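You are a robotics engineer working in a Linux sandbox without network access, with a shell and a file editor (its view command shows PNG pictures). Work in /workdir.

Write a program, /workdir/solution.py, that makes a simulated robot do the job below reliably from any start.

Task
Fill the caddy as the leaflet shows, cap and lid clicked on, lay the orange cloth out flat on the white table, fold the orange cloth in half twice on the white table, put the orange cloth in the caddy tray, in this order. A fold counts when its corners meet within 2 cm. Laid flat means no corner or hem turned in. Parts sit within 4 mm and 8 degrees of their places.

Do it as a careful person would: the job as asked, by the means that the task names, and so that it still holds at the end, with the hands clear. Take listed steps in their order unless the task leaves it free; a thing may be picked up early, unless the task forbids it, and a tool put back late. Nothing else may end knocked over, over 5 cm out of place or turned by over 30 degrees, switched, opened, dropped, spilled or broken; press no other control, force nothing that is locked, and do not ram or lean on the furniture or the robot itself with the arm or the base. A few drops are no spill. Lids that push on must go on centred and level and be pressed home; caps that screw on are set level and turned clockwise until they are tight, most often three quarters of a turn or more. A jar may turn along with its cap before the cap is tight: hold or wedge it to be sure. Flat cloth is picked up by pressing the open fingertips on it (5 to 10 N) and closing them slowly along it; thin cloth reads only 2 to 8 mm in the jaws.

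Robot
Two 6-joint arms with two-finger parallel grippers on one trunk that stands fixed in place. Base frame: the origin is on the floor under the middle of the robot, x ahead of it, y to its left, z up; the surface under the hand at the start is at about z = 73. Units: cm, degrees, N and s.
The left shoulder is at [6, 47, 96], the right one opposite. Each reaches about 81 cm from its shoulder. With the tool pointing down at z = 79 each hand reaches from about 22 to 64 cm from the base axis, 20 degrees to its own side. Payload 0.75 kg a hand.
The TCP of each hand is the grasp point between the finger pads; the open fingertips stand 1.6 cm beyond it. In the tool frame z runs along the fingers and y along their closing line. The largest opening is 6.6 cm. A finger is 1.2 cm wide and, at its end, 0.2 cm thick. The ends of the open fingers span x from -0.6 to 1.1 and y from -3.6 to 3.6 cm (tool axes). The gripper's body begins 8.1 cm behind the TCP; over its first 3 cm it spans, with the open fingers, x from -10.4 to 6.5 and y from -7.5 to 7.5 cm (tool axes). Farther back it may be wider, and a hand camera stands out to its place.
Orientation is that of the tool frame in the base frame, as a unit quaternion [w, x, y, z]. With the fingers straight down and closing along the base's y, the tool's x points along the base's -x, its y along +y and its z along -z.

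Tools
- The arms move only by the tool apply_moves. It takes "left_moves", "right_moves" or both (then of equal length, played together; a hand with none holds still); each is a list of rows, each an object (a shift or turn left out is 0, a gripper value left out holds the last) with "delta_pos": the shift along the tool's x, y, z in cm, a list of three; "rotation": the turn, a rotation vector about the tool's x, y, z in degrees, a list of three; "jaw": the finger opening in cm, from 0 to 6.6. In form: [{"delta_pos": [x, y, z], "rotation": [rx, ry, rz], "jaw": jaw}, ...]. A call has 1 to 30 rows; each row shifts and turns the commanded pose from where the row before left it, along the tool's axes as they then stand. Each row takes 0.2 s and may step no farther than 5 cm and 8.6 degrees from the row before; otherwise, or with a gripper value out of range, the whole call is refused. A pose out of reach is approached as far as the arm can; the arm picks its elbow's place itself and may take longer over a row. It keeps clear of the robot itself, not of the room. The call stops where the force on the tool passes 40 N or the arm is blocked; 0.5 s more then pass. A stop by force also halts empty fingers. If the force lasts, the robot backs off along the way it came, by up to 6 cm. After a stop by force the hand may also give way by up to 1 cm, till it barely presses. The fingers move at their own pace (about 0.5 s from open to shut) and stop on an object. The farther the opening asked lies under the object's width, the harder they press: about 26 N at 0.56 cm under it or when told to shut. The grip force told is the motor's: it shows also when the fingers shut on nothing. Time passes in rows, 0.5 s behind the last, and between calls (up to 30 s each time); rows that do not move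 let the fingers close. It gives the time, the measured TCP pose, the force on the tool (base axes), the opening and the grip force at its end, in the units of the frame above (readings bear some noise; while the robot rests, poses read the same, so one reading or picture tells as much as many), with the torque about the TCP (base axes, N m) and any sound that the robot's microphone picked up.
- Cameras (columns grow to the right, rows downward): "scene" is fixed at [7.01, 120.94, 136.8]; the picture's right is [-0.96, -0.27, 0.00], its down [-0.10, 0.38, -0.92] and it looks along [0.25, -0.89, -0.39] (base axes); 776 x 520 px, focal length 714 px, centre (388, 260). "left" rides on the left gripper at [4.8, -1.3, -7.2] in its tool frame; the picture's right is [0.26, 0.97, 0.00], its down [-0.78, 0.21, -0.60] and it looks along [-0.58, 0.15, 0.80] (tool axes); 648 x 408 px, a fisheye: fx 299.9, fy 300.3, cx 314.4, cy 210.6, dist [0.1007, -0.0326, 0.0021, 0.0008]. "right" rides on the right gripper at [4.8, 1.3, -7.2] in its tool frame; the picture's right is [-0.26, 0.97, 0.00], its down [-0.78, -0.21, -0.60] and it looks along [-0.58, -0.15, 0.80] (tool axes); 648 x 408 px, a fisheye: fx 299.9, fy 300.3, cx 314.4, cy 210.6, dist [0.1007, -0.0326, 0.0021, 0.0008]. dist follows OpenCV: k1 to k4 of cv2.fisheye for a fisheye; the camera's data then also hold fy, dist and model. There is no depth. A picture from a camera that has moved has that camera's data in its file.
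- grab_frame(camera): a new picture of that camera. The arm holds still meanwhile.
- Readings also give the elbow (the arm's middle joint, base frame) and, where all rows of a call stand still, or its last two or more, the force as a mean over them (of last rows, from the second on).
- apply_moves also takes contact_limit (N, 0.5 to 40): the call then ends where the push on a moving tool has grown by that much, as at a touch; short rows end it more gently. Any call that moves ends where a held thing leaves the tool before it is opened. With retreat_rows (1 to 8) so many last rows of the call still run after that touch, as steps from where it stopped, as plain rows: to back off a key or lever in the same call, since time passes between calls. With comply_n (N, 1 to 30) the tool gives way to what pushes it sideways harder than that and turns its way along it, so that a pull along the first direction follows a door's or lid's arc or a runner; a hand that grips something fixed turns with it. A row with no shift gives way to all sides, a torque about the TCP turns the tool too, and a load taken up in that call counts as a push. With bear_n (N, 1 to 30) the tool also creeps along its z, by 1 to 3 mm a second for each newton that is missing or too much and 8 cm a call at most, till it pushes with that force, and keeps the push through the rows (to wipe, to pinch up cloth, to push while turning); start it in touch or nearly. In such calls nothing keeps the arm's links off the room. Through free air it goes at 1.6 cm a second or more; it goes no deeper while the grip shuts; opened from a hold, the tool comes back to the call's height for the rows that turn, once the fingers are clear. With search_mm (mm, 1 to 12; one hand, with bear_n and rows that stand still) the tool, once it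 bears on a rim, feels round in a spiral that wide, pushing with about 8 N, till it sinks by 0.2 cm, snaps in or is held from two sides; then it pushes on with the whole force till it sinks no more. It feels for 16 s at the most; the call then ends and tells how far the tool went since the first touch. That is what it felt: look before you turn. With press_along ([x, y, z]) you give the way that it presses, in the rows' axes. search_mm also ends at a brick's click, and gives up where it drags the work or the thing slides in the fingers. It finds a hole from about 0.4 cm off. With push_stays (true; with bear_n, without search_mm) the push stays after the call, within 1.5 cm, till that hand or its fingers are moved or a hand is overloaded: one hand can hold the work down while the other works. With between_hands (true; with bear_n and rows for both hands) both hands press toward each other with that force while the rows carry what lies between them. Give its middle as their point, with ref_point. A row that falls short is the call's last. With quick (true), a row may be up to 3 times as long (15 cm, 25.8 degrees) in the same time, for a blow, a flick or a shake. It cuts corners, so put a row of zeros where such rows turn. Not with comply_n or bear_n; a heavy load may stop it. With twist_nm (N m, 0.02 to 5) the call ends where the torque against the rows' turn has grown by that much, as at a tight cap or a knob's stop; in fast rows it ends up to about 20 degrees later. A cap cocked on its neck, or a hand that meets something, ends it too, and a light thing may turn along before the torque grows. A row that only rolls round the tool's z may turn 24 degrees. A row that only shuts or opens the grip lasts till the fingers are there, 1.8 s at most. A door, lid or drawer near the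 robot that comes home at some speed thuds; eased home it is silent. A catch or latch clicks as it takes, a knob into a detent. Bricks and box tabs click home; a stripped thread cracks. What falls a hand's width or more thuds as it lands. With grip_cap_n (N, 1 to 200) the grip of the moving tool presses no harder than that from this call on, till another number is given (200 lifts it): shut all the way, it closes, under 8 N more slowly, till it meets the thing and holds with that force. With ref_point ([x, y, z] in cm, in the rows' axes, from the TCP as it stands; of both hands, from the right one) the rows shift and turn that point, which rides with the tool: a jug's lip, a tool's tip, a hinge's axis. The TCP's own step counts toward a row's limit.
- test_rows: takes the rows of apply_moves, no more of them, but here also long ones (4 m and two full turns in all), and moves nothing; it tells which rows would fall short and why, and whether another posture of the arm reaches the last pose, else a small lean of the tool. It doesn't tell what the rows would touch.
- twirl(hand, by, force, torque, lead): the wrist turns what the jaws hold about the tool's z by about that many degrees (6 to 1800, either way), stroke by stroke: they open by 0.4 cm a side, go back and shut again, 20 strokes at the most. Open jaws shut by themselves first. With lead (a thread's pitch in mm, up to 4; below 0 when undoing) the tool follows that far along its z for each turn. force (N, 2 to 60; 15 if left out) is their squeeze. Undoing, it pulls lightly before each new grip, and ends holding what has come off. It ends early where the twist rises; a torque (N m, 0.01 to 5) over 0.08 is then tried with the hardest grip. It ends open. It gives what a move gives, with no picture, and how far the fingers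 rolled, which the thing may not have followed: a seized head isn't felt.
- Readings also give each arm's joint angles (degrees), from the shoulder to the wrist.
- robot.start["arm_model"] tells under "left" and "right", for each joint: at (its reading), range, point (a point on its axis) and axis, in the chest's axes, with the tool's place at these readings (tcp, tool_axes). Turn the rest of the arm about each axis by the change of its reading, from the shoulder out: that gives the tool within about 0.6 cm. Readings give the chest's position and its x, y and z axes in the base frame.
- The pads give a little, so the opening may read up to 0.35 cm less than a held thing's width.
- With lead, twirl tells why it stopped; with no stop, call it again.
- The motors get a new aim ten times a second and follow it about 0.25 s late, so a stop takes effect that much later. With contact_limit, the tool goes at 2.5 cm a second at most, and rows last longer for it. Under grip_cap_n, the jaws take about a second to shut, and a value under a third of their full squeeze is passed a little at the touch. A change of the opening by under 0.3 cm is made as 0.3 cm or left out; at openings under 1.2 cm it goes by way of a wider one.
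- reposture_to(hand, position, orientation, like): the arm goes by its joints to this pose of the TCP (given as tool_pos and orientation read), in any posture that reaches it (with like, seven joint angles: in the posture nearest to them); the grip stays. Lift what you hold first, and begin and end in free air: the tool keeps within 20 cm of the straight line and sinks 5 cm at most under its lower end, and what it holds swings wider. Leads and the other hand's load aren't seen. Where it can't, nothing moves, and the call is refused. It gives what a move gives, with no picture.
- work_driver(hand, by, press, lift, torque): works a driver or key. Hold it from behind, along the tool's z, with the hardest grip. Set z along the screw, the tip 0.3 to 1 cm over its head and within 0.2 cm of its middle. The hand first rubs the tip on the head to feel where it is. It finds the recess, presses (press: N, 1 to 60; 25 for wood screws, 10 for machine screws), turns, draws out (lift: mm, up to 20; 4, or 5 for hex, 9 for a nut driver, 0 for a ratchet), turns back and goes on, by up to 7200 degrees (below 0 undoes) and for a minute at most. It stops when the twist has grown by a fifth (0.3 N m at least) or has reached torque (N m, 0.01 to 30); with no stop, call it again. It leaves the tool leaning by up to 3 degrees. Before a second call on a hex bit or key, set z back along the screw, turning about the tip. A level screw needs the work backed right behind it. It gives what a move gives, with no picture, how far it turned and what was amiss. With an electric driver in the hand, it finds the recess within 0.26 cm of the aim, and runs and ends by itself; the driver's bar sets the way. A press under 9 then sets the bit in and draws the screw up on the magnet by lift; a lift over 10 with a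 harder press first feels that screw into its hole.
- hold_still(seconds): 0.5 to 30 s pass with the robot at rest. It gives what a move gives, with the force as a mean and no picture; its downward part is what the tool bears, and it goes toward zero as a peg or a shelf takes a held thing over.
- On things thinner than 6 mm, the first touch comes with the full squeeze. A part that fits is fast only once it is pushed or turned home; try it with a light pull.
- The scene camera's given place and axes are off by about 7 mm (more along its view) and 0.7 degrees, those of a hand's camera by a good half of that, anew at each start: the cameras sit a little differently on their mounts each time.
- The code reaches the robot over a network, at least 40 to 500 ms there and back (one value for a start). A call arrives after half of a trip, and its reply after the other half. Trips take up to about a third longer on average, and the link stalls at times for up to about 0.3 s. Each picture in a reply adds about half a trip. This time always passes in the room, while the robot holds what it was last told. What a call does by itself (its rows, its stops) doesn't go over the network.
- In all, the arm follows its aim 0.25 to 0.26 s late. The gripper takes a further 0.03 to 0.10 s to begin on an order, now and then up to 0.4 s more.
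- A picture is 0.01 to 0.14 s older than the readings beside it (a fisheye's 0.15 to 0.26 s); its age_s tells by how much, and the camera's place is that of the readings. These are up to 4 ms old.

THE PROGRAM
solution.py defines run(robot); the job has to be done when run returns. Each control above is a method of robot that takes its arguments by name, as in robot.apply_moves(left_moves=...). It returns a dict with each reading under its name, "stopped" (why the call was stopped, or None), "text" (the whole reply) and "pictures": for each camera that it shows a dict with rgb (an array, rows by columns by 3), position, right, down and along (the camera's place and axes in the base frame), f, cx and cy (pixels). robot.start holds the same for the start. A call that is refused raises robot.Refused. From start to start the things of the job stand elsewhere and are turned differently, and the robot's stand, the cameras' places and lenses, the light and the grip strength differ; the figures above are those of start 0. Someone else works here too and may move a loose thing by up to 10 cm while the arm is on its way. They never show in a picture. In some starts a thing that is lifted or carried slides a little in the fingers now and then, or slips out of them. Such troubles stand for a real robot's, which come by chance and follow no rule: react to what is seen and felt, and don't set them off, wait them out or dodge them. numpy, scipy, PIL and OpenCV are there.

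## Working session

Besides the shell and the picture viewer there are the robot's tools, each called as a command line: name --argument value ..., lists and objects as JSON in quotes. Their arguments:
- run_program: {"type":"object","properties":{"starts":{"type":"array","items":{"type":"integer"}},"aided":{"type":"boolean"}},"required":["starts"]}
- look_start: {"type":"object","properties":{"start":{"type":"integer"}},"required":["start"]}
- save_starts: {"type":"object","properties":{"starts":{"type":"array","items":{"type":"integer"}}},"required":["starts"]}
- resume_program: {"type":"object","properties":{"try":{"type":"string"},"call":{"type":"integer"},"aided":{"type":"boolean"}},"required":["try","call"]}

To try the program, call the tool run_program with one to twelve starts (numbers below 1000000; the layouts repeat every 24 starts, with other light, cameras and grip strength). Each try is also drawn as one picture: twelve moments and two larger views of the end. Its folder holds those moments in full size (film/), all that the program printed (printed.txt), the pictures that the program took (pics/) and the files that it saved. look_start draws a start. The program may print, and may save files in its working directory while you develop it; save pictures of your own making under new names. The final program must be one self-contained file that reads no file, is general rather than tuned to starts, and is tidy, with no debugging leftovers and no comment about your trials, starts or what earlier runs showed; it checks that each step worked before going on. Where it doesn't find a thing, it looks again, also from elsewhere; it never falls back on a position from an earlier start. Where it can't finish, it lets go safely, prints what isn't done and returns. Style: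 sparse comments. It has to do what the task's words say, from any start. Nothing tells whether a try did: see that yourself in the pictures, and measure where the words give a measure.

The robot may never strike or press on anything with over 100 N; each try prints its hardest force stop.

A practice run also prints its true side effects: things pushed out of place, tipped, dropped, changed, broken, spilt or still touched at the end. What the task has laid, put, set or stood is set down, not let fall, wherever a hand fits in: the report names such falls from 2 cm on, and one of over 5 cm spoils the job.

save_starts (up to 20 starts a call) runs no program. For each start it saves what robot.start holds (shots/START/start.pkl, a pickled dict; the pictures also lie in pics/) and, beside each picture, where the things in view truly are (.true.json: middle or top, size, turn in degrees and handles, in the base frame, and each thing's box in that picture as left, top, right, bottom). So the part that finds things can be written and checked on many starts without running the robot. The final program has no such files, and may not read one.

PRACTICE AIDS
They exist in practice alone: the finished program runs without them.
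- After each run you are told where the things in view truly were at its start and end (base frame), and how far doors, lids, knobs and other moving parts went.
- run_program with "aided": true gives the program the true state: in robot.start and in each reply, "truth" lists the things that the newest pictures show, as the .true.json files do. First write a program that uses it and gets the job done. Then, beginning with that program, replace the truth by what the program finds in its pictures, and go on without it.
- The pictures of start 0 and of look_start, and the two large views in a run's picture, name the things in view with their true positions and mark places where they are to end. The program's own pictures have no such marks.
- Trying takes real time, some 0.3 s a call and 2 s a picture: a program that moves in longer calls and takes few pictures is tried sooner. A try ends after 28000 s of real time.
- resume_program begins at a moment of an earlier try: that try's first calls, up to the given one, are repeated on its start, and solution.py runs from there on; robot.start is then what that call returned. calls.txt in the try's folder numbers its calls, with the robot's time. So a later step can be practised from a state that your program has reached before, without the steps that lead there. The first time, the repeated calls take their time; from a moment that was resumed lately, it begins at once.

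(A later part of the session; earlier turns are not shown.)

View /workdir/tmp/m.png

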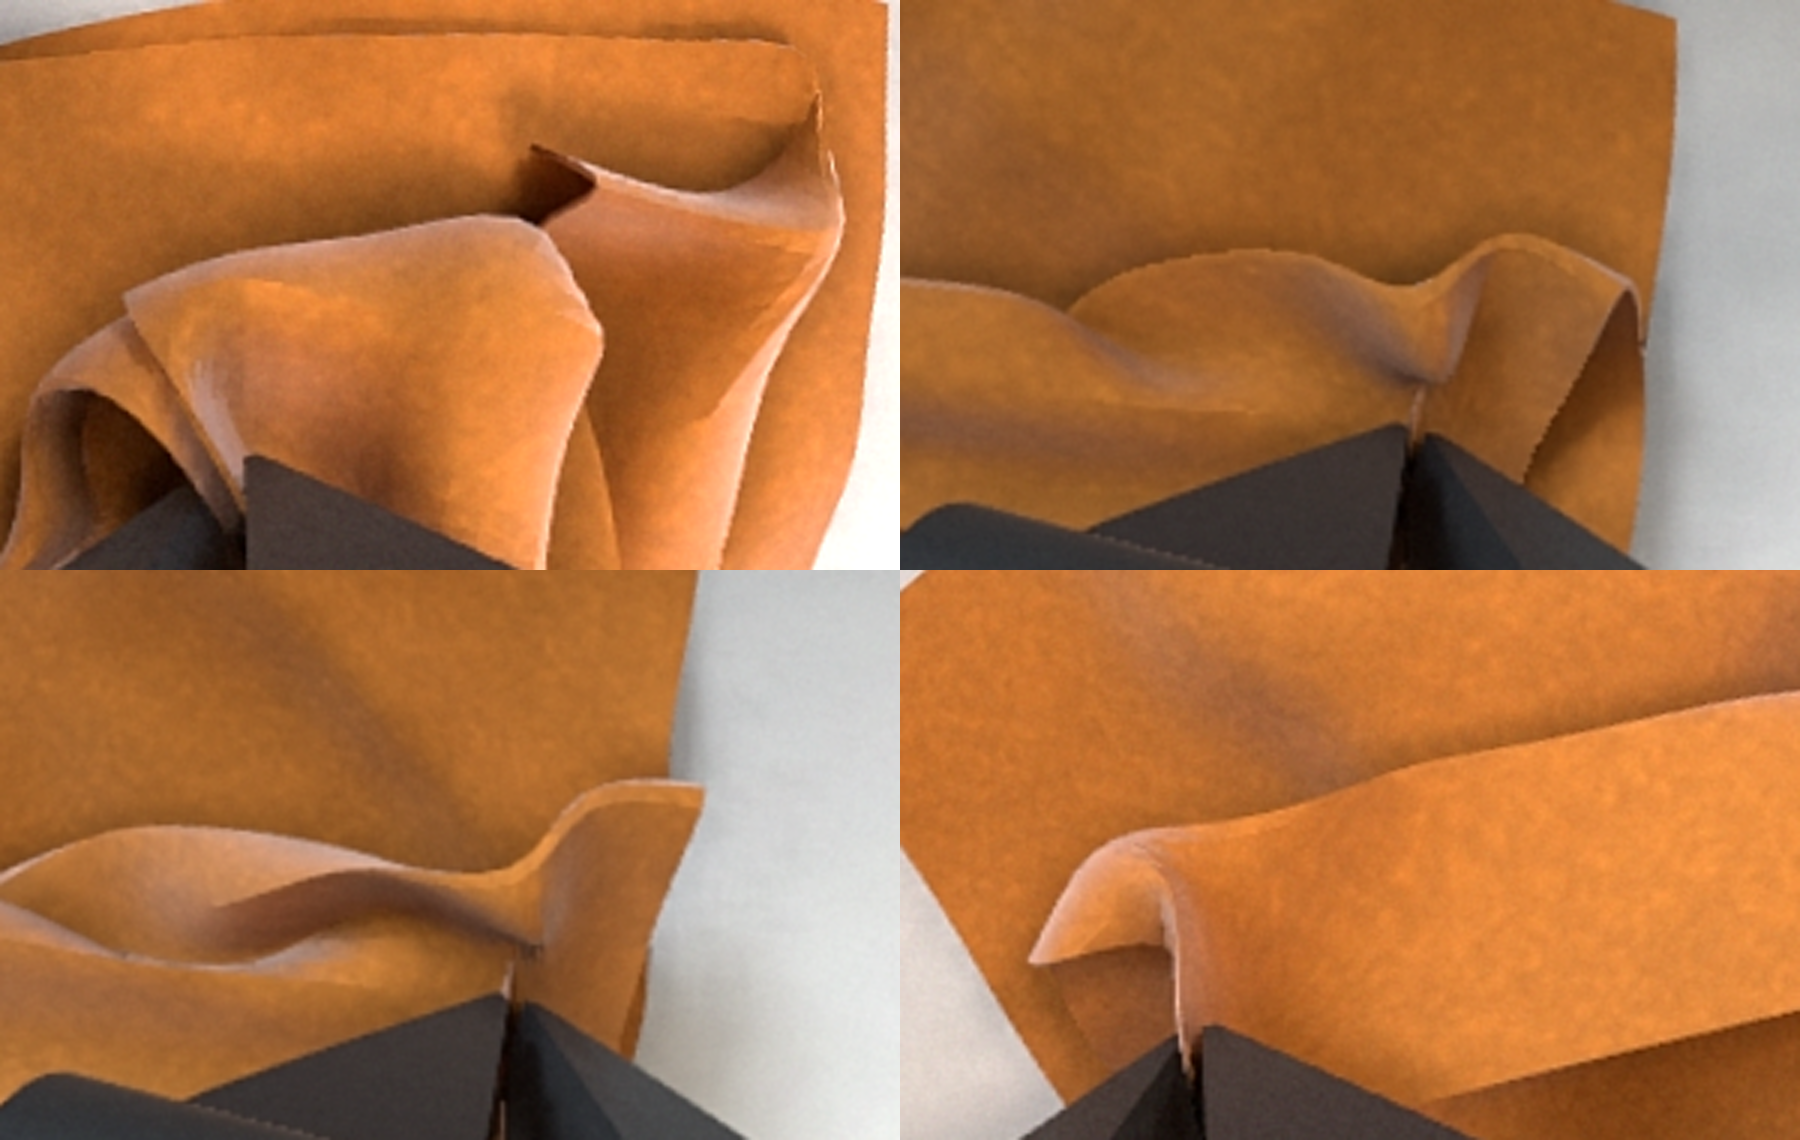

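```bash
cd /workdir; wc -l src/*.py exp/*.py; cat mk.sh
```

```text
   75 src/a_core.py
  135 src/b_view.py
  316 src/c_models.py
  200 src/d_arm.py
   64 src/e_cell.py
  111 src/f_sheet.py
  341 src/g_cloth.py
   29 exp/c1.py
   24 exp/c2.py
   58 exp/c3.py
   22 exp/c4.py
   32 exp/c5.py
   50 exp/clothlog.py
   83 exp/common.py
   17 exp/e1.py
   17 exp/e2.py
 1574 total
#!/bin/bash
# usage: mk.sh file...  -> solution.py
cd /workdir; cat "$@" > solution.py; python3 -m py_compile solution.py && rm -rf __pycache__ && wc -l solution.py
```

```bash
cd /workdir; cat src/a_core.py src/b_view.py src/d_arm.py
```

```text
import itertools
import math

import cv2
import numpy as np
from scipy import ndimage
from scipy.optimize import least_squares
from scipy.spatial.transform import Rotation

UP = np.array([0.0, 0.0, 1.0])
TABLE = 73.0
UPPER_ARM, FOREARM, HAND, LOWEST_RISE = 30.59, 30.0, 19.97, 8.7


class Trouble(Exception):
    """A step that cannot be finished."""


def vec(*a):
    return np.array(a, float)


def norm(v):
    return float(np.linalg.norm(v))


def unit(v):
    return np.asarray(v, float) / max(norm(v), 1e-9)


def at(xy, z):
    return vec(xy[0], xy[1], z)


def wrap(a, period=360.0):
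    return (a + period / 2) % period - period / 2


def heading(v):
    return math.degrees(math.atan2(v[1], v[0]))


def toward(angle):
    return vec(math.cos(math.radians(angle)), math.sin(math.radians(angle)))


def turn(rotvec_deg):
    return Rotation.from_rotvec(np.radians(rotvec_deg)).as_matrix()


def turn_of(matrix):
    return np.degrees(Rotation.from_matrix(matrix).as_rotvec())


def tipped(tilt):
    return turn([tilt[1], -tilt[0], 0])


def attitude(yaw, tilt=(0, 0)):
    """Tool axes. The camera looks toward yaw; the fingers are tipped toward tilt, by its length in degrees."""
    return tipped(tilt) @ turn([0, 0, yaw]) @ np.diag([-1.0, 1.0, -1.0])


def angles_of(R):
    tilt = math.degrees(math.acos(np.clip(-R[2, 2], -1, 1))) * unit(R[:2, 2])
    return heading(-(tipped(tilt).T @ R)[:, 0]), tilt


def pose(p, yaw, tilt=(0, 0)):
    """A hand's pose as six numbers that may be interpolated."""
    return np.r_[p, yaw, tilt].astype(float)


def axes(q):
    return attitude(q[3], q[4:])


# ---------------------------------------------------------------- pictures

COLOURS = {'red': (3, 9, 0.35), 'orange': (23.5, 9, 0.33), 'yellow': (52, 8, 0.45), 'blue': (209, 12, 0.33),
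           'purple': (275, 20, 0.25)}  # hue, its tolerance, least saturation


class View:
    """A picture and the pose of the camera that took it."""

    def __init__(self, picture):
        self.rgb = cv2.GaussianBlur(np.asarray(picture['rgb'], np.float32), (0, 0), 0.8)
        self.grey = self.rgb.mean(2)
        u, _, vt = np.linalg.svd(np.column_stack([picture['right'], picture['down'], picture['along']]))
        self.R, self.p = u @ vt, vec(*picture['position'])
        self.focal = vec(picture['f'], picture.get('fy', picture['f']))
        self.centre = vec(picture['cx'], picture['cy'])
        self.angle = np.linspace(0, 1.5, 600)
        if picture.get('model') == 'fisheye':
            self.radius = self.angle * np.polyval(np.r_[np.ravel(picture['dist'])[::-1], 1], self.angle ** 2)
        else:
            self.radius = np.tan(self.angle)
        rows, cols = np.indices(self.grey.shape)
        self.clear = np.hypot((cols - self.centre[0]) / self.focal[0], (rows - self.centre[1]) / self.focal[1]) < 1.08
        self.clear[:2] = self.clear[-2:] = self.clear[:, :2] = self.clear[:, -2:] = False
        px = self.rgb[::4, ::4][self.clear[::4, ::4]]
        plain = np.ptp(px, axis=1) < 0.35 * px.max(1) + 1
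        px = px[plain] if plain.sum() > 200 else px
        self.white = np.median(px[px.mean(1) >= np.percentile(px.mean(1), 70)], 0) + 1
        self.hsv = cv2.cvtColor((self.rgb / self.white).astype(np.float32), cv2.COLOR_RGB2HSV)

    def tint(self, colour):
        """How strongly each pixel shows a colour."""
        if colour == 'white':
            return 0.5 * (1 - self.hsv[..., 1]) * self.hsv[..., 2]
        hue, tolerance, _ = COLOURS[colour]
        off = np.abs(wrap(self.hsv[..., 0] - hue)) / tolerance
        return self.hsv[..., 1] * self.hsv[..., 2] * np.clip(2 - off, 0, 1)

    def mask(self, colour):
        hue, tolerance, least = COLOURS[colour]
        h, s, v = np.moveaxis(self.hsv, -1, 0)
        return (np.abs(wrap(h - hue)) < tolerance) & (s > least) & (s * v > 0.07)

    def image_of(self, local):
        r = np.hypot(local[..., 0], local[..., 1]) + 1e-9
        scale = np.interp(np.arctan2(r, local[..., 2]), self.angle, self.radius) / r
        return self.centre + self.focal * local[..., :2] * scale[..., None]

    def pixels(self, points):
        return self.image_of((np.asarray(points, float) - self.p) @ self.R)

    def rays(self, pixels):
        q = (np.asarray(pixels, float) - self.centre) / self.focal
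        r = np.hypot(q[..., 0], q[..., 1]) + 1e-9
        angle = np.interp(r, self.radius, self.angle)
        return np.concatenate([q * (np.sin(angle) / r)[..., None], np.cos(angle)[..., None]], -1) @ self.R.T

    def on_level(self, pixels, z):
        d = self.rays(pixels)
        return self.p + d * ((z - self.p[2]) / np.minimum(d[..., 2], -1e-3))[..., None]

    def sees(self, pixels):
        return sample(self.clear.view(np.uint8), pixels, cv2.INTER_NEAREST) > 0


def sample(image, pixels, mode=cv2.INTER_LINEAR):
    q = np.asarray(pixels, np.float32)
    flat = q.reshape(-1, 2)
    padded = np.zeros((max(1, -(-len(flat) // 256)) * 256, 2), np.float32)
    padded[:len(flat)] = flat
    out = cv2.remap(image, padded.reshape(-1, 256, 2), None, mode)
    return out.reshape(-1, *image.shape[2:])[:len(flat)].reshape(q.shape[:-1] + image.shape[2:])


def segment(a, b, step):
    """Points along a line, each with a close neighbour that gives its direction."""
    a, b = np.asarray(a, float), np.asarray(b, float)
    n = max(2, int(norm(b - a) / step))
    points = a + np.outer((np.arange(n) + 0.5) / n, b - a)
    return np.stack([points, points + 0.01 * unit(b - a)], 1)


def arc(centre, radius, start=0.0, end=2 * math.pi, n=48):
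    a = (start + (end - start) * (np.arange(n) + 0.5) / n)[:, None] + vec(0, 0.01 * np.sign(end - start))
    return centre + radius * np.stack([np.cos(a), np.sin(a), 0 * a], -1)


def normals_of(pairs):
    t = pairs[:, 1] - pairs[:, 0]
    return np.column_stack([t[:, 1], -t[:, 0]]) / (np.linalg.norm(t, axis=1, keepdims=True) + 1e-12)


def nearest_edges(image, pixels, normals, signs, reach, least):
    """Offset along each normal to the best step of the given sign, and whether there is one."""
    steps = np.arange(-reach - 2, reach + 3)
    profile = sample(image, pixels[:, None] + steps[None, :, None] * normals[:, None])
    slope = (profile[:, 2:] - profile[:, :-2]) * np.reshape(signs, (-1, 1))
    left, mid, right = slope[:, :-2], slope[:, 1:-1], slope[:, 2:]
    steps = steps[2:-2]
    peaks = np.where((mid >= left) & (mid > right) & (mid > least), np.sqrt(np.abs(mid)), 0)
    peaks = peaks * np.exp(-0.5 * (steps / (0.6 * reach + 0.5)) ** 2)
    k, rows = peaks.argmax(1), np.arange(len(pixels))
    a, b, c = left[rows, k], mid[rows, k], right[rows, k]
    return steps[k] + np.clip(0.5 * (c - a) / np.maximum(2 * b - a - c, 1e-6), -0.5, 0.5), peaks[rows, k] > 0


def fit_edges(image, edges, x, prior, reaches, least):
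    """Fits parameters x so that a model's edges lie on the picture's.

    edges(x) gives the signs of the edges in view and a function from parameters to their pixel pairs.
    prior is (mean, spread) of x. Gives x, the share of edge points that fit, and their number.
    """
    x = np.array(x, float)
    mean, spread = (np.asarray(a, float) for a in prior)
    share, count = 0.0, 0
    for reach in reaches:
        signs, place = edges(x)
        if len(signs) < 8:
            return x, 0.0, 0
        pairs = place(x)
        base, normals = pairs[:, 0], normals_of(pairs)
        offset, found = nearest_edges(image, base, normals, signs, reach, least)
        jac = np.column_stack([((place(x + 1e-3 * e)[:, 0] - base) * normals).sum(1) / 1e-3 for e in np.eye(len(x))])
        step, miss = np.zeros(len(x)), offset
        for width in (reach, 0.5 * reach, 0.3 * reach, 0.2 * reach + 0.2):
            w = found / (1 + (miss / width) ** 2) ** 2 / (0.15 * reach + 0.7) ** 2
            step = np.linalg.solve(jac.T @ (w[:, None] * jac) + np.diag(spread ** -2),
                                   jac.T @ (w * offset) + (mean - x) * spread ** -2)
            miss = offset - jac @ step
        x = x + step
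        count = int((found & (np.abs(miss) < 1.2)).sum())
        share = count / len(signs)
    return x, share, count


# ---------------------------------------------------------------- the arms

def raised(q, by):
    return q + vec(0, 0, by, 0, 0, 0)


def tip_of(q):
    return q[:3] + axes(q) @ PAD


def tip_pose(p, yaw, tilt=(0, 0)):
    return pose(p - attitude(yaw, tilt) @ PAD, yaw, tilt)


def clearance(q, gap, balls):
    """Least distance from the hand at a pose to balls (x, y, z, radius)."""
    x, y, z = ((balls[:, :3] - q[:3]) @ axes(q)).T
    y, back = np.abs(y), np.clip(PAD[2] - z, 0, 7)

    def box(x0, x1, y0, y1, end):
        return np.linalg.norm([np.maximum(np.maximum(x0 - x, x - x1), 0), np.maximum(np.maximum(y0 - y, y - y1), 0),
                               np.maximum(z - end, 0)], axis=0)

    fingers = box(-0.16 - 0.4 * back, 0.83 + 0.31 * back, gap / 2, gap / 2 + 0.25 + 0.41 * back, PAD[2])
    body = np.minimum.reduce([box(-3.5, 3.5, 0, 7.5, -8), box(-10.4, 0, 0, 3.2, -8), box(0, 6.5, 0, 3.2, -6.3)])
    return float((np.minimum(fingers, body) - balls[:, 3]).min())


def hand_balls(q):
    balls = np.array([(0, 0, -1, 2.8), (0, 0, -5.5, 4), (0, 5, -10, 3), (0, -5, -10, 3), (-7.5, 0, -11, 3.3),
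                      (4, 0, -9, 2.8), (0, 0, -12, 4.5), (0, 0, -19, 4.5)])
    return np.column_stack([q[:3] + balls[:, :3] @ axes(q).T, balls[:, 3]])


class Arm:
    """One arm. Poses are true ones: the readings, corrected by what the camera has shown."""

    def __init__(self, rig, side):
        self.rig, self.side, self.sign = rig, side, 1 if side == 'left' else -1
        self.shoulder = vec(*rig.robot.start['arm_model'][side]['point'][1]) + rig.robot.start['chest position']
        self.mount = Mount(side)
        self.twist, self.shift = np.eye(3), np.zeros(3)
        self.read(rig.robot.start)
        self.sync()

    def read(self, reply):
        w, x, y, z = reply[self.side + '_orientation']
        self.read_p, self.read_R = vec(*reply[self.side + '_tool_pos']), Rotation.from_quat([x, y, z, w]).as_matrix()
        self.gap, self.force = reply[self.side + '_finger_gap'], vec(*reply[self.side + '_force'])

    def sync(self, deeper=0.0):
        self.aim_p, self.aim_R = self.read_p - deeper * UP, self.read_R

    def bound_drift(self):
        """In free air the command lies no farther from the reading than friction can hold the arm."""
        self.aim_p = self.read_p + np.clip(self.aim_p - self.read_p, (-0.7, -0.7, -0.6), (0.7, 0.7, 1.6))

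    @property
    def p(self):
        return self.read_p + self.shift

    @property
    def R(self):
        return self.twist @ self.read_R

    def as_pose(self, p, R):
        yaw, tilt = angles_of(R)
        return pose(p, self.azimuth(p) + wrap(yaw - self.azimuth(p)), tilt)

    @property
    def now(self):
        return self.as_pose(self.p, self.R)

    @property
    def aim(self):
        return self.as_pose(self.aim_p + self.shift, self.twist @ self.aim_R)

    def azimuth(self, p):
        return heading(p[:2] - self.shoulder[:2])

    def spare(self, q):
        """By about how many cm a pose lies within reach."""
        along = self.twist.T @ axes(q)[:, 2]
        wrist = q[:3] - self.shift - HAND * along - self.shoulder
        r, z, span = norm(wrist[:2]), wrist[2], norm(wrist)
        rise = heading((r, z)) + math.degrees(math.acos(min(1.0, span / (UPPER_ARM + FOREARM))))
        elbow = UPPER_ARM * toward(rise)
        bend = math.degrees(math.acos(unit(wrist - at(elbow[0] * unit(wrist[:2]), elbow[1])) @ along))
        outer = UPPER_ARM + FOREARM - span
        if heading((r, z)) < LOWEST_RISE and r > UPPER_ARM:
            outer = FOREARM - norm(vec(r, z) - UPPER_ARM * toward(LOWEST_RISE))
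        return min(outer, span - 16, (bend - 15) / 5, (124 - bend) / 3, (170 - abs(wrap(q[3] - self.azimuth(q)))) / 5)

    def eased(self, q, spare=1.0, most=70):
        """The pose, leaned outward about the fingertips as far as is needed to reach it."""
        tip, best = tip_of(q), q
        for lean in np.arange(0, min(most, 38 + 3 * (tip[2] - TABLE)) - norm(q[4:]), 1.5):
            best = max(best, tip_pose(tip, q[3], q[4:] + lean * toward(self.azimuth(tip))), key=self.spare)
            if self.spare(best) >= spare:
                break
        return best

    def tip_at(self, p, yaw=None, tilt=(0, 0)):
        return self.eased(tip_pose(p, self.azimuth(p) if yaw is None else self.yaw_at(p, yaw), tilt))

    def viewing(self, target, height, yaw, tilt=(0, 0)):
        """A pose that shows the target just short of the gap between the fingers, the camera so far above it."""
        R = attitude(yaw, tilt)
        ray = R @ self.mount.R @ vec(0, -0.25, 1)
        return pose(target + ray * height / ray[2] - R @ self.mount.p, yaw, tilt)

    def yaw_at(self, p, yaw):
        return self.azimuth(p) + wrap(yaw - self.azimuth(p))

    @property
    def tip(self):
        return self.p + self.R @ PAD

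    def rows(self, poses, jaw=None):
        rows = []
        for q in poses:
            p, R = q[:3] - self.shift, self.twist.T @ axes(q)
            row = {'delta_pos': ((p - self.aim_p) @ self.aim_R).tolist(), 'rotation': turn_of(self.aim_R.T @ R).tolist()}
            rows.append(row if jaw is None else dict(row, jaw=float(jaw)))
            self.aim_p, self.aim_R = p, R
        return rows

    def go(self, *way, **options):
        return self.rig.go({self: way}, **options)

    def by(self, shift, **options):
        return self.go(self.aim + np.r_[shift, 0, 0, 0], **options)

    def miss(self, q):
        """What the hand lacks sideways of a pose that it was sent to."""
        return np.r_[(tip_of(q) - self.tip)[:2], 0, 0, 0, 0]

    def jaw(self, opening, **options):
        return self.go(self.aim, jaw=opening, **options)

    def look(self):
        """A picture whose pose is that of the hand as corrected so far."""
        if self.gap > 2:
            self.bound_drift()
        return self.placed(View(self.rig.robot.grab_frame(camera=self.side)['pictures'][self.side]))

    def placed(self, view):
        if self.mount.share < 0.85 and self.gap > 2:
            self.mount.measure(view, self.gap)
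        view.read_p, view.read_R = self.read_p, self.read_R
        view.tool_p, view.tool_R = self.p, self.R
        view.p, view.R = self.p + self.R @ self.mount.p, self.R @ self.mount.R
        view.clear &= ~self.mount.fingers(view, self.gap)
        return view

    def correct(self, view):
        """Takes the hand's true pose from a view that was located."""
        view.tool_R = view.R @ self.mount.R.T
        view.tool_p = view.p - view.tool_R @ self.mount.p
        self.twist, self.shift = view.tool_R @ view.read_R.T, view.tool_p - view.read_p


def in_steps(paths, cm, degrees):
    fine = {arm: path[:1] for arm, path in paths.items()}
    for goals in list(zip(*paths.values()))[1:]:
        spans = [goal - fine[arm][-1] for arm, goal in zip(paths, goals)]
        n = max(1, *(math.ceil(max(norm(s[:3]) / cm, norm(s[3:]) / degrees)) for s in spans))
        for arm, span in zip(paths, spans):
            fine[arm] += [fine[arm][-1] + span * k / n for k in range(1, n + 1)]
    return fine


class Rig:
    def __init__(self, robot):
        self.robot = robot
        self.left, self.right = Arm(self, 'left'), Arm(self, 'right')
        self.arms = (self.left, self.right)
        self.heard = ''

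    def go(self, ways, step=4.0, jaw=None, rest=0, **options):
        """Moves hands through equally many poses, in time with each other. Gives why it stopped, or None."""
        paths = in_steps({arm: [arm.aim, *way] for arm, way in ways.items()}, step, 7.0)
        paths = in_steps({arm: path[:1] + [arm.eased(q, 0.5) for q in path[1:]] for arm, path in paths.items()}, 4.9, 8.2)
        return self.play({arm: arm.rows(path[1:] + [path[-1]] * rest, jaw) for arm, path in paths.items()}, **options)

    def play(self, rows, **options):
        self.heard = ''
        for k in range(0, max(map(len, rows.values())), 30):
            reply = self.robot.apply_moves(**{arm.side + '_moves': r[k:k + 30] for arm, r in rows.items()}, **options)
            self.heard += reply['text']
            stopped = reply['stopped'] or ('out of reach' if 'out of reach' in reply['text'] else None)
            for arm in self.arms:
                arm.read(reply)
                if arm in rows and (stopped or 'bear_n' in options):
                    arm.sync(0.0 if stopped else 0.6)
            if stopped:
                return stopped
        return None
```

```bash
cd /workdir; cat src/c_models.py src/e_cell.py
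```

```text
# ---------------------------------------------------------------- the hand as its camera sees it

PAD = vec(0.33, 0.0, 1.66)
BLADE = [(0.83, 0, 1.66), (0.83, 0.22, 1.66), (-0.16, 0, 1.66), (-0.16, 0.22, 1.66), (1.48, 1.55, -1.5),
         (-1.81, 0.46, -3), (2.06, 2.72, -4.3), (2.06, 0.8, -4.3), (-3, 0.9, -6.4), (0, 0.9, -7), (0, 3, -7)]
KNUCKLE = [(x, y, z) for y in (0.6, 2.9) for x, z in
           ((2.1, -4.3), (2.6, -4.4), (2.9, -4.75), (3.0, -5.2), (2.9, -5.6), (2.1, -8), (1, -7.5), (1.3, -4.8))]


class Mount:
    """Where a hand's camera sits in the tool frame, measured on the fingers in its picture."""

    def __init__(self, side):
        s = 1 if side == 'left' else -1
        self.told_p = vec(4.84, -1.27 * s, -7.25)
        self.told_R = turn([0, 0, -14.94 * s]) @ np.array([[0, -0.8013, -0.5982], [1, 0, 0], [0, -0.5982, 0.8013]])
        self.told_R = Rotation.from_matrix(self.told_R).as_matrix()
        self.p, self.R, self.share = self.told_p, self.told_R, 0.6

    def measure(self, view, gap):
        pairs, signs = [], []
        for s in (-1, 1):
            a, a2, b, _, d, c = (np.array(BLADE[:6]) + [0, gap / 2, 0]) * [1, s, 1]
            for piece in (segment(a, b, 0.1)[1:-1], segment(b, c, 0.25)[1:], segment(d, a2, 0.18)[:-1]):
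                pairs.append(piece)
                signs += [-s] * len(piece)
        pairs, signs = np.concatenate(pairs), np.array(signs)

        def place(x):
            return view.image_of((pairs - self.told_p - x[:3]) @ (turn(x[3:]) @ self.told_R))

        def contrast(x):
            q = place(x)
            n = 3 * normals_of(q) * signs[:, None]
            return np.clip(sample(shade, q[:, 0] + n) - sample(shade, q[:, 0] - n), -0.2, 0.8).mean()

        shade, span = np.log(view.grey + 8), np.arange(-1.0, 1.01, 0.1)
        first = max((vec(dx, dy, dz, 0, 0, 0) for dx in span for dy in span for dz in (-0.5, 0, 0.5)), key=contrast)
        x, share, _ = fit_edges(view.grey, lambda x: (signs, place), first, (np.zeros(6), [0.3] * 6), (8, 5, 3, 2), 8)
        if share > self.share:
            self.p, self.R, self.share = self.told_p + x[:3], turn(x[3:]) @ self.told_R, share

    def fingers(self, view, gap):
        mask = np.zeros(view.grey.shape, np.uint8)
        for s in (-1, 1):
            for body in (BLADE, KNUCKLE):
                corners = (np.array(body) + [0, gap / 2, 0]) * [1, s, 1]
                points = (corners[:, None] + corners[None]).reshape(-1, 3) / 2
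                cv2.fillConvexPoly(mask, cv2.convexHull(np.int32(view.image_of((points - self.p) @ self.R))), 1)
        return cv2.dilate(mask, np.ones((7, 7), np.uint8)) > 0


# ---------------------------------------------------------------- the caddy (origin: under the tray's middle)

class Caddy:
    HALF, WALL, HEIGHT, FLOOR, END = 9.43, 0.45, 2.17, 0.5, 15.18
    SOCKETS = {'tin': (12.28, -5.8, 2.23, 2.67, 1.7), 'brush': (12.28, 0.0, 0.68, 1.12, 3.6),
               'spray': (12.28, 5.97, 1.62, 2.05, 3.6)}

    def __init__(self, xy=(0, 0), yaw=0.0):
        self.origin, self.yaw = at(xy, TABLE), yaw
        h, i = self.HALF, self.HALF - self.WALL
        self.boxes = [((-h, -h, 0), (h, h, self.FLOOR), 0.36), ((h, -h, 0), (self.END, h, self.FLOOR), 0.3)]
        for lo, hi in (((-h, -h), (-i, h)), ((i, -h), (h, h)), ((-h, -h), (h, -i)), ((-h, i), (h, h))):
            self.boxes.append(((*lo, 0), (*hi, self.HEIGHT), 0.42))
        pieces = []
        for half in (h, i):
            corners = [(-half, -half), (half, -half), (half, half), (-half, half)]
            pieces += [segment(at(corners[k - 1], self.HEIGHT), at(corners[k], self.HEIGHT), 0.45) for k in range(4)]
        plate = [(h, -h), (self.END, -h), (self.END, h), (h, h)]
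        pieces += [segment(at(plate[k], self.FLOOR), at(plate[k + 1], self.FLOOR), 0.45) for k in range(3)]
        for x, y, inner, outer, top in self.SOCKETS.values():
            pieces += [arc(vec(x, y, top), r, n=int(16 + 12 * r)) for r in (inner, outer)]
        self.pairs = np.concatenate(pieces)

    def world(self, points):
        return self.origin + np.asarray(points, float) @ turn([0, 0, self.yaw]).T

    def local(self, points):
        return (np.asarray(points, float) - self.origin) @ turn([0, 0, self.yaw])

    def cast(self, eye, rays):
        """Range and rough brightness of what each ray meets."""
        far, shade = np.full(len(rays), 1e3), np.ones(len(rays))

        def meet(t, valid, value):
            nearer = valid & (t > 0) & (t < far)
            far[nearer] = t[nearer]
            shade[nearer] = np.broadcast_to(value, t.shape)[nearer]

        rays = np.where(np.abs(rays) < 1e-9, 1e-9, rays)
        for lo, hi, top_shade in self.boxes:
            a, b = (np.array(lo) - eye) / rays, (np.array(hi) - eye) / rays
            enter = np.minimum(a, b)
            meet(enter.max(1), enter.max(1) < np.maximum(a, b).min(1), np.where(enter.argmax(1) == 2, top_shade, 0.2))
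        for x, y, inner, outer, top in self.SOCKETS.values():
            o, d = eye[:2] - (x, y), rays[:, :2]
            t = (top - eye[2]) / rays[:, 2]
            r = np.linalg.norm(o + d * t[:, None], axis=1)
            meet(t, (r > inner) & (r < outer), 0.42)
            dd, od = (d * d).sum(1), d @ o
            for radius, sign in ((outer, -1), (inner, 1)):
                root = od ** 2 - dd * (o @ o - radius ** 2)
                t = (-od + sign * np.sqrt(np.abs(root))) / dd
                z = eye[2] + t * rays[:, 2]
                meet(t, (root > 0) & (z > 0) & (z < top), 0.2)
        return far, shade

    def edges_seen(self, view):
        """Indices of the edge points in view, and whether each gets brighter or darker along its normal."""
        q = view.pixels(self.world(self.pairs))
        eye, n = self.local(view.p), normals_of(q)
        to_points = self.pairs[:, 0] - eye
        reach = np.linalg.norm(to_points, axis=1)
        shown = (self.cast(eye, to_points / reach[:, None])[0] > reach - 0.15) & view.sees(q[:, 0])
        before, after = (self.cast(eye, view.rays(q[:, 0] + s * n) @ turn([0, 0, self.yaw]))[1] for s in (-1.0, 1.0))
        keep = np.flatnonzero(shown & (np.abs(after - before) > 0.1))
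        return keep, np.sign(after - before)[keep]

    def locate(self, view, pivot, slack, tilt=1.0, guesses=1):
        """Moves the view's pose, turning about the pivot, till the caddy's edges fit.

        Gives the share of the edge points that fit, and their number.
        """
        R0, p0 = view.R, view.p
        points = self.world(self.pairs)

        def placed(x):
            E = turn(x[3:])
            return E @ R0, pivot + E @ (p0 - pivot) + x[:3]

        def image(x, keep):
            R, p = placed(x)
            return view.image_of((points[keep] - p) @ R)

        def edges(x):
            view.R, view.p = placed(x)
            keep, signs = self.edges_seen(view)
            return signs, lambda x: image(x, keep)

        keep, signs = (a[::2] for a in self.edges_seen(view))
        if len(keep) < 20:
            return 0.0, 0
        shade = np.log(view.grey + 10)
        slopes = np.dstack([np.clip(cv2.Sobel(shade, -1, *d) / 4, -0.15, 0.15) for d in ((1, 0), (0, 1))])
        slopes = cv2.GaussianBlur(slopes * view.clear[..., None], (0, 0), 0.8)
        span = np.arange(-slack, slack + 0.01, max(0.08, slack / 16))
        shifts = np.stack(np.meshgrid(span, span), -1).reshape(-1, 2)
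        tips = [(0, 0)] + [tuple(tilt * toward(a)) for a in range(0, 360, 60) if guesses > 1]
        starts = []
        for tip in tips:
            for dz in np.linspace(-0.5, 0.5, 3) * slack:
                for spin in np.linspace(-2, 2, 3 if tilt < 2 else 5) * tilt:
                    x = vec(0, 0, dz, *tip, spin)
                    q = image(x, keep)
                    drift = np.stack([(image(x + 0.1 * e, keep) - q)[:, 0] / 0.1 for e in np.eye(6)[:2]])
                    met = sample(slopes, q[:, 0] + np.tensordot(shifts, drift, 1), cv2.INTER_NEAREST)
                    score = (met * (normals_of(q) * signs[:, None])).sum((1, 2))
                    starts.append((score.max(), x + np.r_[shifts[score.argmax()], 0, 0, 0, 0]))
        starts = [x for _, x in sorted(starts, key=lambda s: -s[0])[:guesses + 1]] + [np.zeros(6)]
        prior, root = (np.zeros(6), [slack] * 3 + [tilt] * 3), np.sqrt(view.grey)
        fits = [fit_edges(root, edges, x, prior, (7, 5, 4, 3, 2, 2), 0.15) for x in starts]
        x, share, count = max(fits, key=lambda fit: fit[2])
        view.R, view.p = placed(x)
        return share, count

    @classmethod
    def guess(cls, view):
        """The dark oblong on the light table that looks most like the caddy."""
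        cell = 0.5
        grid = np.stack(np.meshgrid(np.arange(15, 85, cell), np.arange(-75, 60, cell), indexing='ij'), -1)
        px = view.pixels(np.dstack([grid, np.full(grid.shape[:2], TABLE + 1.5)]))
        dark = np.where(sample(view.hsv[..., 2], px) < 0.52, 1.0, -1.0) * view.sees(px)
        offsets = np.stack(np.meshgrid(*[np.arange(-22, 22.1, cell)] * 2, indexing='ij'), -1)
        middle, best = vec((cls.END - cls.HALF) / 2, 0), (-1e9, None)
        for yaw in range(-40, 41, 8):
            spin = turn([0, 0, yaw])[:2, :2]
            outside = (np.abs(offsets @ spin - middle) - vec((cls.END + cls.HALF) / 2, cls.HALF)).max(-1)
            score = cv2.filter2D(dark, -1, (outside < 0) - 2.0 * ((outside > 0.5) & (outside < 3)),
                                 borderType=cv2.BORDER_CONSTANT)
            if score.max() > best[0]:
                best = (score.max(), (grid.reshape(-1, 2)[score.argmax()], yaw))
        return cls(*best[1])


# ---------------------------------------------------------------- the round parts

def frame_along(axis):
    side = unit(np.cross(vec(0.1, 1, 0), axis))
    return np.column_stack([side, np.cross(axis, side), axis])


class Part:
    """A round part, known by its coloured bands: (colour, radius, from, to, coloured on top too)."""

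    def __init__(self, name, radius, height, grip, bands, foot=0.0):
        self.name, self.radius, self.height, self.grip, self.bands, self.foot = name, radius, height, grip, bands, foot
        self.base = None

    @staticmethod
    def outline(band, base, axis, eye):
        _, r, low, high, solid = band
        F = frame_along(axis)
        eye = (eye - base) @ F
        mid, half = math.atan2(eye[1], eye[0]), math.acos(min(1.0, r / max(norm(eye[:2]), 1e-6)))
        sides = [[vec(r * math.cos(a), r * math.sin(a), z) for z in (low, high)] for a in (mid + half, mid - half)]
        n = int(8 + 8 * r)
        pieces = [arc(low * UP, r, mid - half, mid + half, n)]
        if high > low:
            pieces.append(segment(*sides[0], 0.25))
        pieces.append(arc(high * UP, r, mid + half, mid - half + 2 * math.pi * solid, n + n // 2 * solid))
        if high > low:
            pieces.append(segment(*sides[1][::-1], 0.25))
        return np.concatenate(pieces)

    def drawn(self, view, band, base, axis):
        return view.pixels(base + self.outline(band, base, axis, view.p) @ frame_along(axis).T)

    def match(self, view, mask, base, axis=UP, band=None):
        """Pixels where the colour is as foreseen, and pixels where it is or should be."""
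        q = self.drawn(view, band or self.bands[0], base, axis)[:, 0]
        pad = int(3 + 0.15 * np.ptp(q, axis=0).min())
        lo = np.maximum(q.min(0).astype(int) - pad, 0)
        hi = np.minimum(q.max(0).astype(int) + pad + 1, mask.shape[::-1])
        if (hi - lo).min() < 2:
            return 0, 0
        window = np.s_[lo[1]:hi[1], lo[0]:hi[0]]
        shape = np.zeros(mask[window].shape, np.uint8)
        cv2.fillPoly(shape, [np.int32((q - lo) * 8)], 1, 8, 3)
        around = (cv2.dilate(shape, np.ones((2 * pad + 1,) * 2, np.uint8)) > 0) & view.clear[window]
        return int((mask[window] & around & (shape > 0)).sum()), int(((mask[window] | (shape > 0)) & around).sum())

    def fit(self, view, base, axis, spread, frame=np.eye(3), bands=None):
        """Fits the part near a given pose. spread: how far it may shift and turn about the frame's axes.

        Gives its base, its axis and the share of its outline that fits.
        """
        bands, spread = bands or self.bands, np.asarray(spread, float)
        pivot, rows = base + self.grip * axis, view.grey.shape[0]
        mask = view.mask(bands[0][0])

        def placed(x):
            new_axis = turn(frame @ x[3:]) @ axis
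            return pivot + frame @ x[:3] - self.grip * new_axis, new_axis

        def overlap(x):
            both, either = self.match(view, mask, *placed(x), bands[0])
            return both / (either + 20) - 0.004 * ((x / spread) ** 2).sum()

        def edges(x):
            at_base, at_axis = placed(x)
            pairs = [self.outline(band, at_base, at_axis, view.p) for band in bands]
            layer = np.concatenate([np.full(len(p), k * rows) for k, p in enumerate(pairs)])
            pairs = np.concatenate(pairs)

            def image(x):
                b, a = placed(x)
                return view.pixels(b + pairs @ frame_along(a).T)

            keep = view.sees(image(x)[:, 0])
            return np.ones(keep.sum()), lambda x: (image(x) + layer[:, None, None] * vec(0, 1))[keep]

        x = np.zeros(6)
        best = overlap(x)
        for size in (1.0, 0.5, 0.25, 0.12):
            for _ in range(5):
                steps = [x + s * size * spread * e for e in np.eye(6)[spread > 0.11] for s in (-1, 1)]
                scores = [overlap(step) for step in steps]
                if max(scores) <= best:
                    break
                best, x = max(scores), steps[int(np.argmax(scores))]
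        layers = []
        for band in bands:
            tint = view.tint(band[0])
            shown = tint[view.mask(band[0])] if band[0] in COLOURS else np.zeros(0)
            layers.append(np.tanh(tint / (0.6 * np.median(shown) if len(shown) > 30 else 0.3)))
        x, share, count = fit_edges(np.vstack(layers), edges, x, (np.zeros(6), spread), (8, 6, 4, 3, 2), 0.06)
        return *placed(x), share if count >= 12 else 0.0

    def find(self, views, allowed):
        """Where the part stands on the table, by all views together, or None."""
        colour, r, low, high, _ = self.bands[0]
        masks = [view.mask(colour) & view.clear for view in views]
        best = (0.0, None)
        for view, mask in zip(views, masks):
            joined = cv2.morphologyEx(mask.view(np.uint8), cv2.MORPH_CLOSE, np.ones((3, 3), np.uint8))
            _, _, stats, middles = cv2.connectedComponentsWithStats(joined)
            for area, middle in zip(stats[1:, 4], middles[1:]):
                base = at(view.on_level(middle, TABLE + self.foot + (low + high) / 2), TABLE + self.foot)
                if area < 25 or not allowed(base):
                    continue
                base, _, share = self.fit(view, base, UP, [0.8, 0.8, 0.1, 0.1, 0.1, 0.1])
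                both, either = self.match(view, mask, base)
                score = both / (either + 40) * (0.5 + share)
                if score < 0.45:
                    continue
                for other, other_mask in zip(views, masks):
                    if other is not view:
                        near = [self.match(other, other_mask, base + 0.7 * vec(i, j, 0))
                                for i in (-1, 0, 1) for j in (-1, 0, 1)]
                        both, either = max(near, key=lambda m: m[0] / (m[1] + 40))
                        score += 0.5 * (both - 0.35 * either) / (either + 100)
                if score > max(best[0], 0.45):
                    best = (score, base)
        return best[1]


def make_parts():
    return {part.name: part for part in (
        Part('tin', 2.15, 3.7, 2.3, [('yellow', 1.94, 3.7, 3.7, True), ('purple', 2.15, 1.1, 2.55, False)]),
        Part('lid', 2.4, 1.3, 0.8, [('purple', 2.4, 0.0, 1.3, True)]),
        Part('brush', 0.6, 11.0, 5.8, [('red', 0.62, 1.8, 7.1, False)], foot=0.6),
        Part('spray', 1.55, 9.6, 5.6, [('blue', 1.55, 4.0, 7.0, False)]),
        Part('cap', 1.5, 3.0, 1.7, [('blue', 1.5, 0.0, 3.0, True)]))}


# ---------------------------------------------------------------- the work place

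class Cell(Rig):
    """The arms, and the caddy by which their readings are corrected."""

    def __init__(self, robot):
        super().__init__(robot)
        self.caddy = None
        self.first = {arm: arm.placed(View(robot.start['pictures'][arm.side])) for arm in self.arms}

    def home(self, arm):
        return pose(arm.shoulder + vec(25, -3 * arm.sign, 4), 0)

    def park(self, *arms):
        ways = {}
        for arm in arms:
            if norm(arm.aim - self.home(arm)) > 3:
                high = arm.aim
                high[2] = max(high[2], 90)
                ways[arm] = [high, self.home(arm)]
        if ways:
            self.go(ways, step=4.8)

    def facing(self, arm, p, target):
        """A pose at p that has the target in the open part of the picture."""
        yaw = arm.azimuth(p) + np.clip(wrap(heading(target - p) - arm.azimuth(p)), -150, 150)
        lean = math.degrees(math.atan2(norm((target - p)[:2]) + 4.8, p[2] + 7.2 - target[2])) - 22
        return pose(p, yaw, np.clip(lean, -15, 45) * toward(yaw))

    def sight(self, arm, view, slack, tilt, guesses=1):
        """Places a view by the caddy, and the hand with it."""
        before = view.R, view.p
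        share, count = self.caddy.locate(view, view.tool_p, slack, tilt, guesses)
        if share < 0.45 or count < 90:
            view.R, view.p = before
            return False
        arm.correct(view)
        return True

    def find_caddy(self):
        arm, view = self.right, self.first[self.right]
        for p in ((34, -20, 108), (34, -40, 108), (34, -5, 108), None):
            self.caddy = Caddy.guess(view)
            if self.sight(arm, view, 3, 3.5, 8):
                return view
            if p is None:
                raise Trouble('the caddy was not found')
            self.park(self.left)
            arm.go(pose(p, 0, (5, 0)), rest=1)
            view = arm.look()

    def settle_frame(self, views):
        """Sets the caddy where the right hand's readings agree best with the views that were placed by it."""
        seen, read = np.array([v.tool_p for v in views]), np.array([v.read_p for v in views])
        a, b = seen[:, :2] - seen[:, :2].mean(0), read[:, :2] - read[:, :2].mean(0)
        spin = turn([0, 0, heading((np.sum(a * b), np.sum(a[:, 0] * b[:, 1] - a[:, 1] * b[:, 0])))])
        shift = at(read.mean(0) - spin @ seen.mean(0), 0)
        self.caddy.origin = spin @ self.caddy.origin + shift
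        self.caddy.yaw += turn_of(spin)[2]
        for view in views:
            view.R, view.p = spin @ view.R, spin @ view.p + shift
            self.right.correct(view)
```

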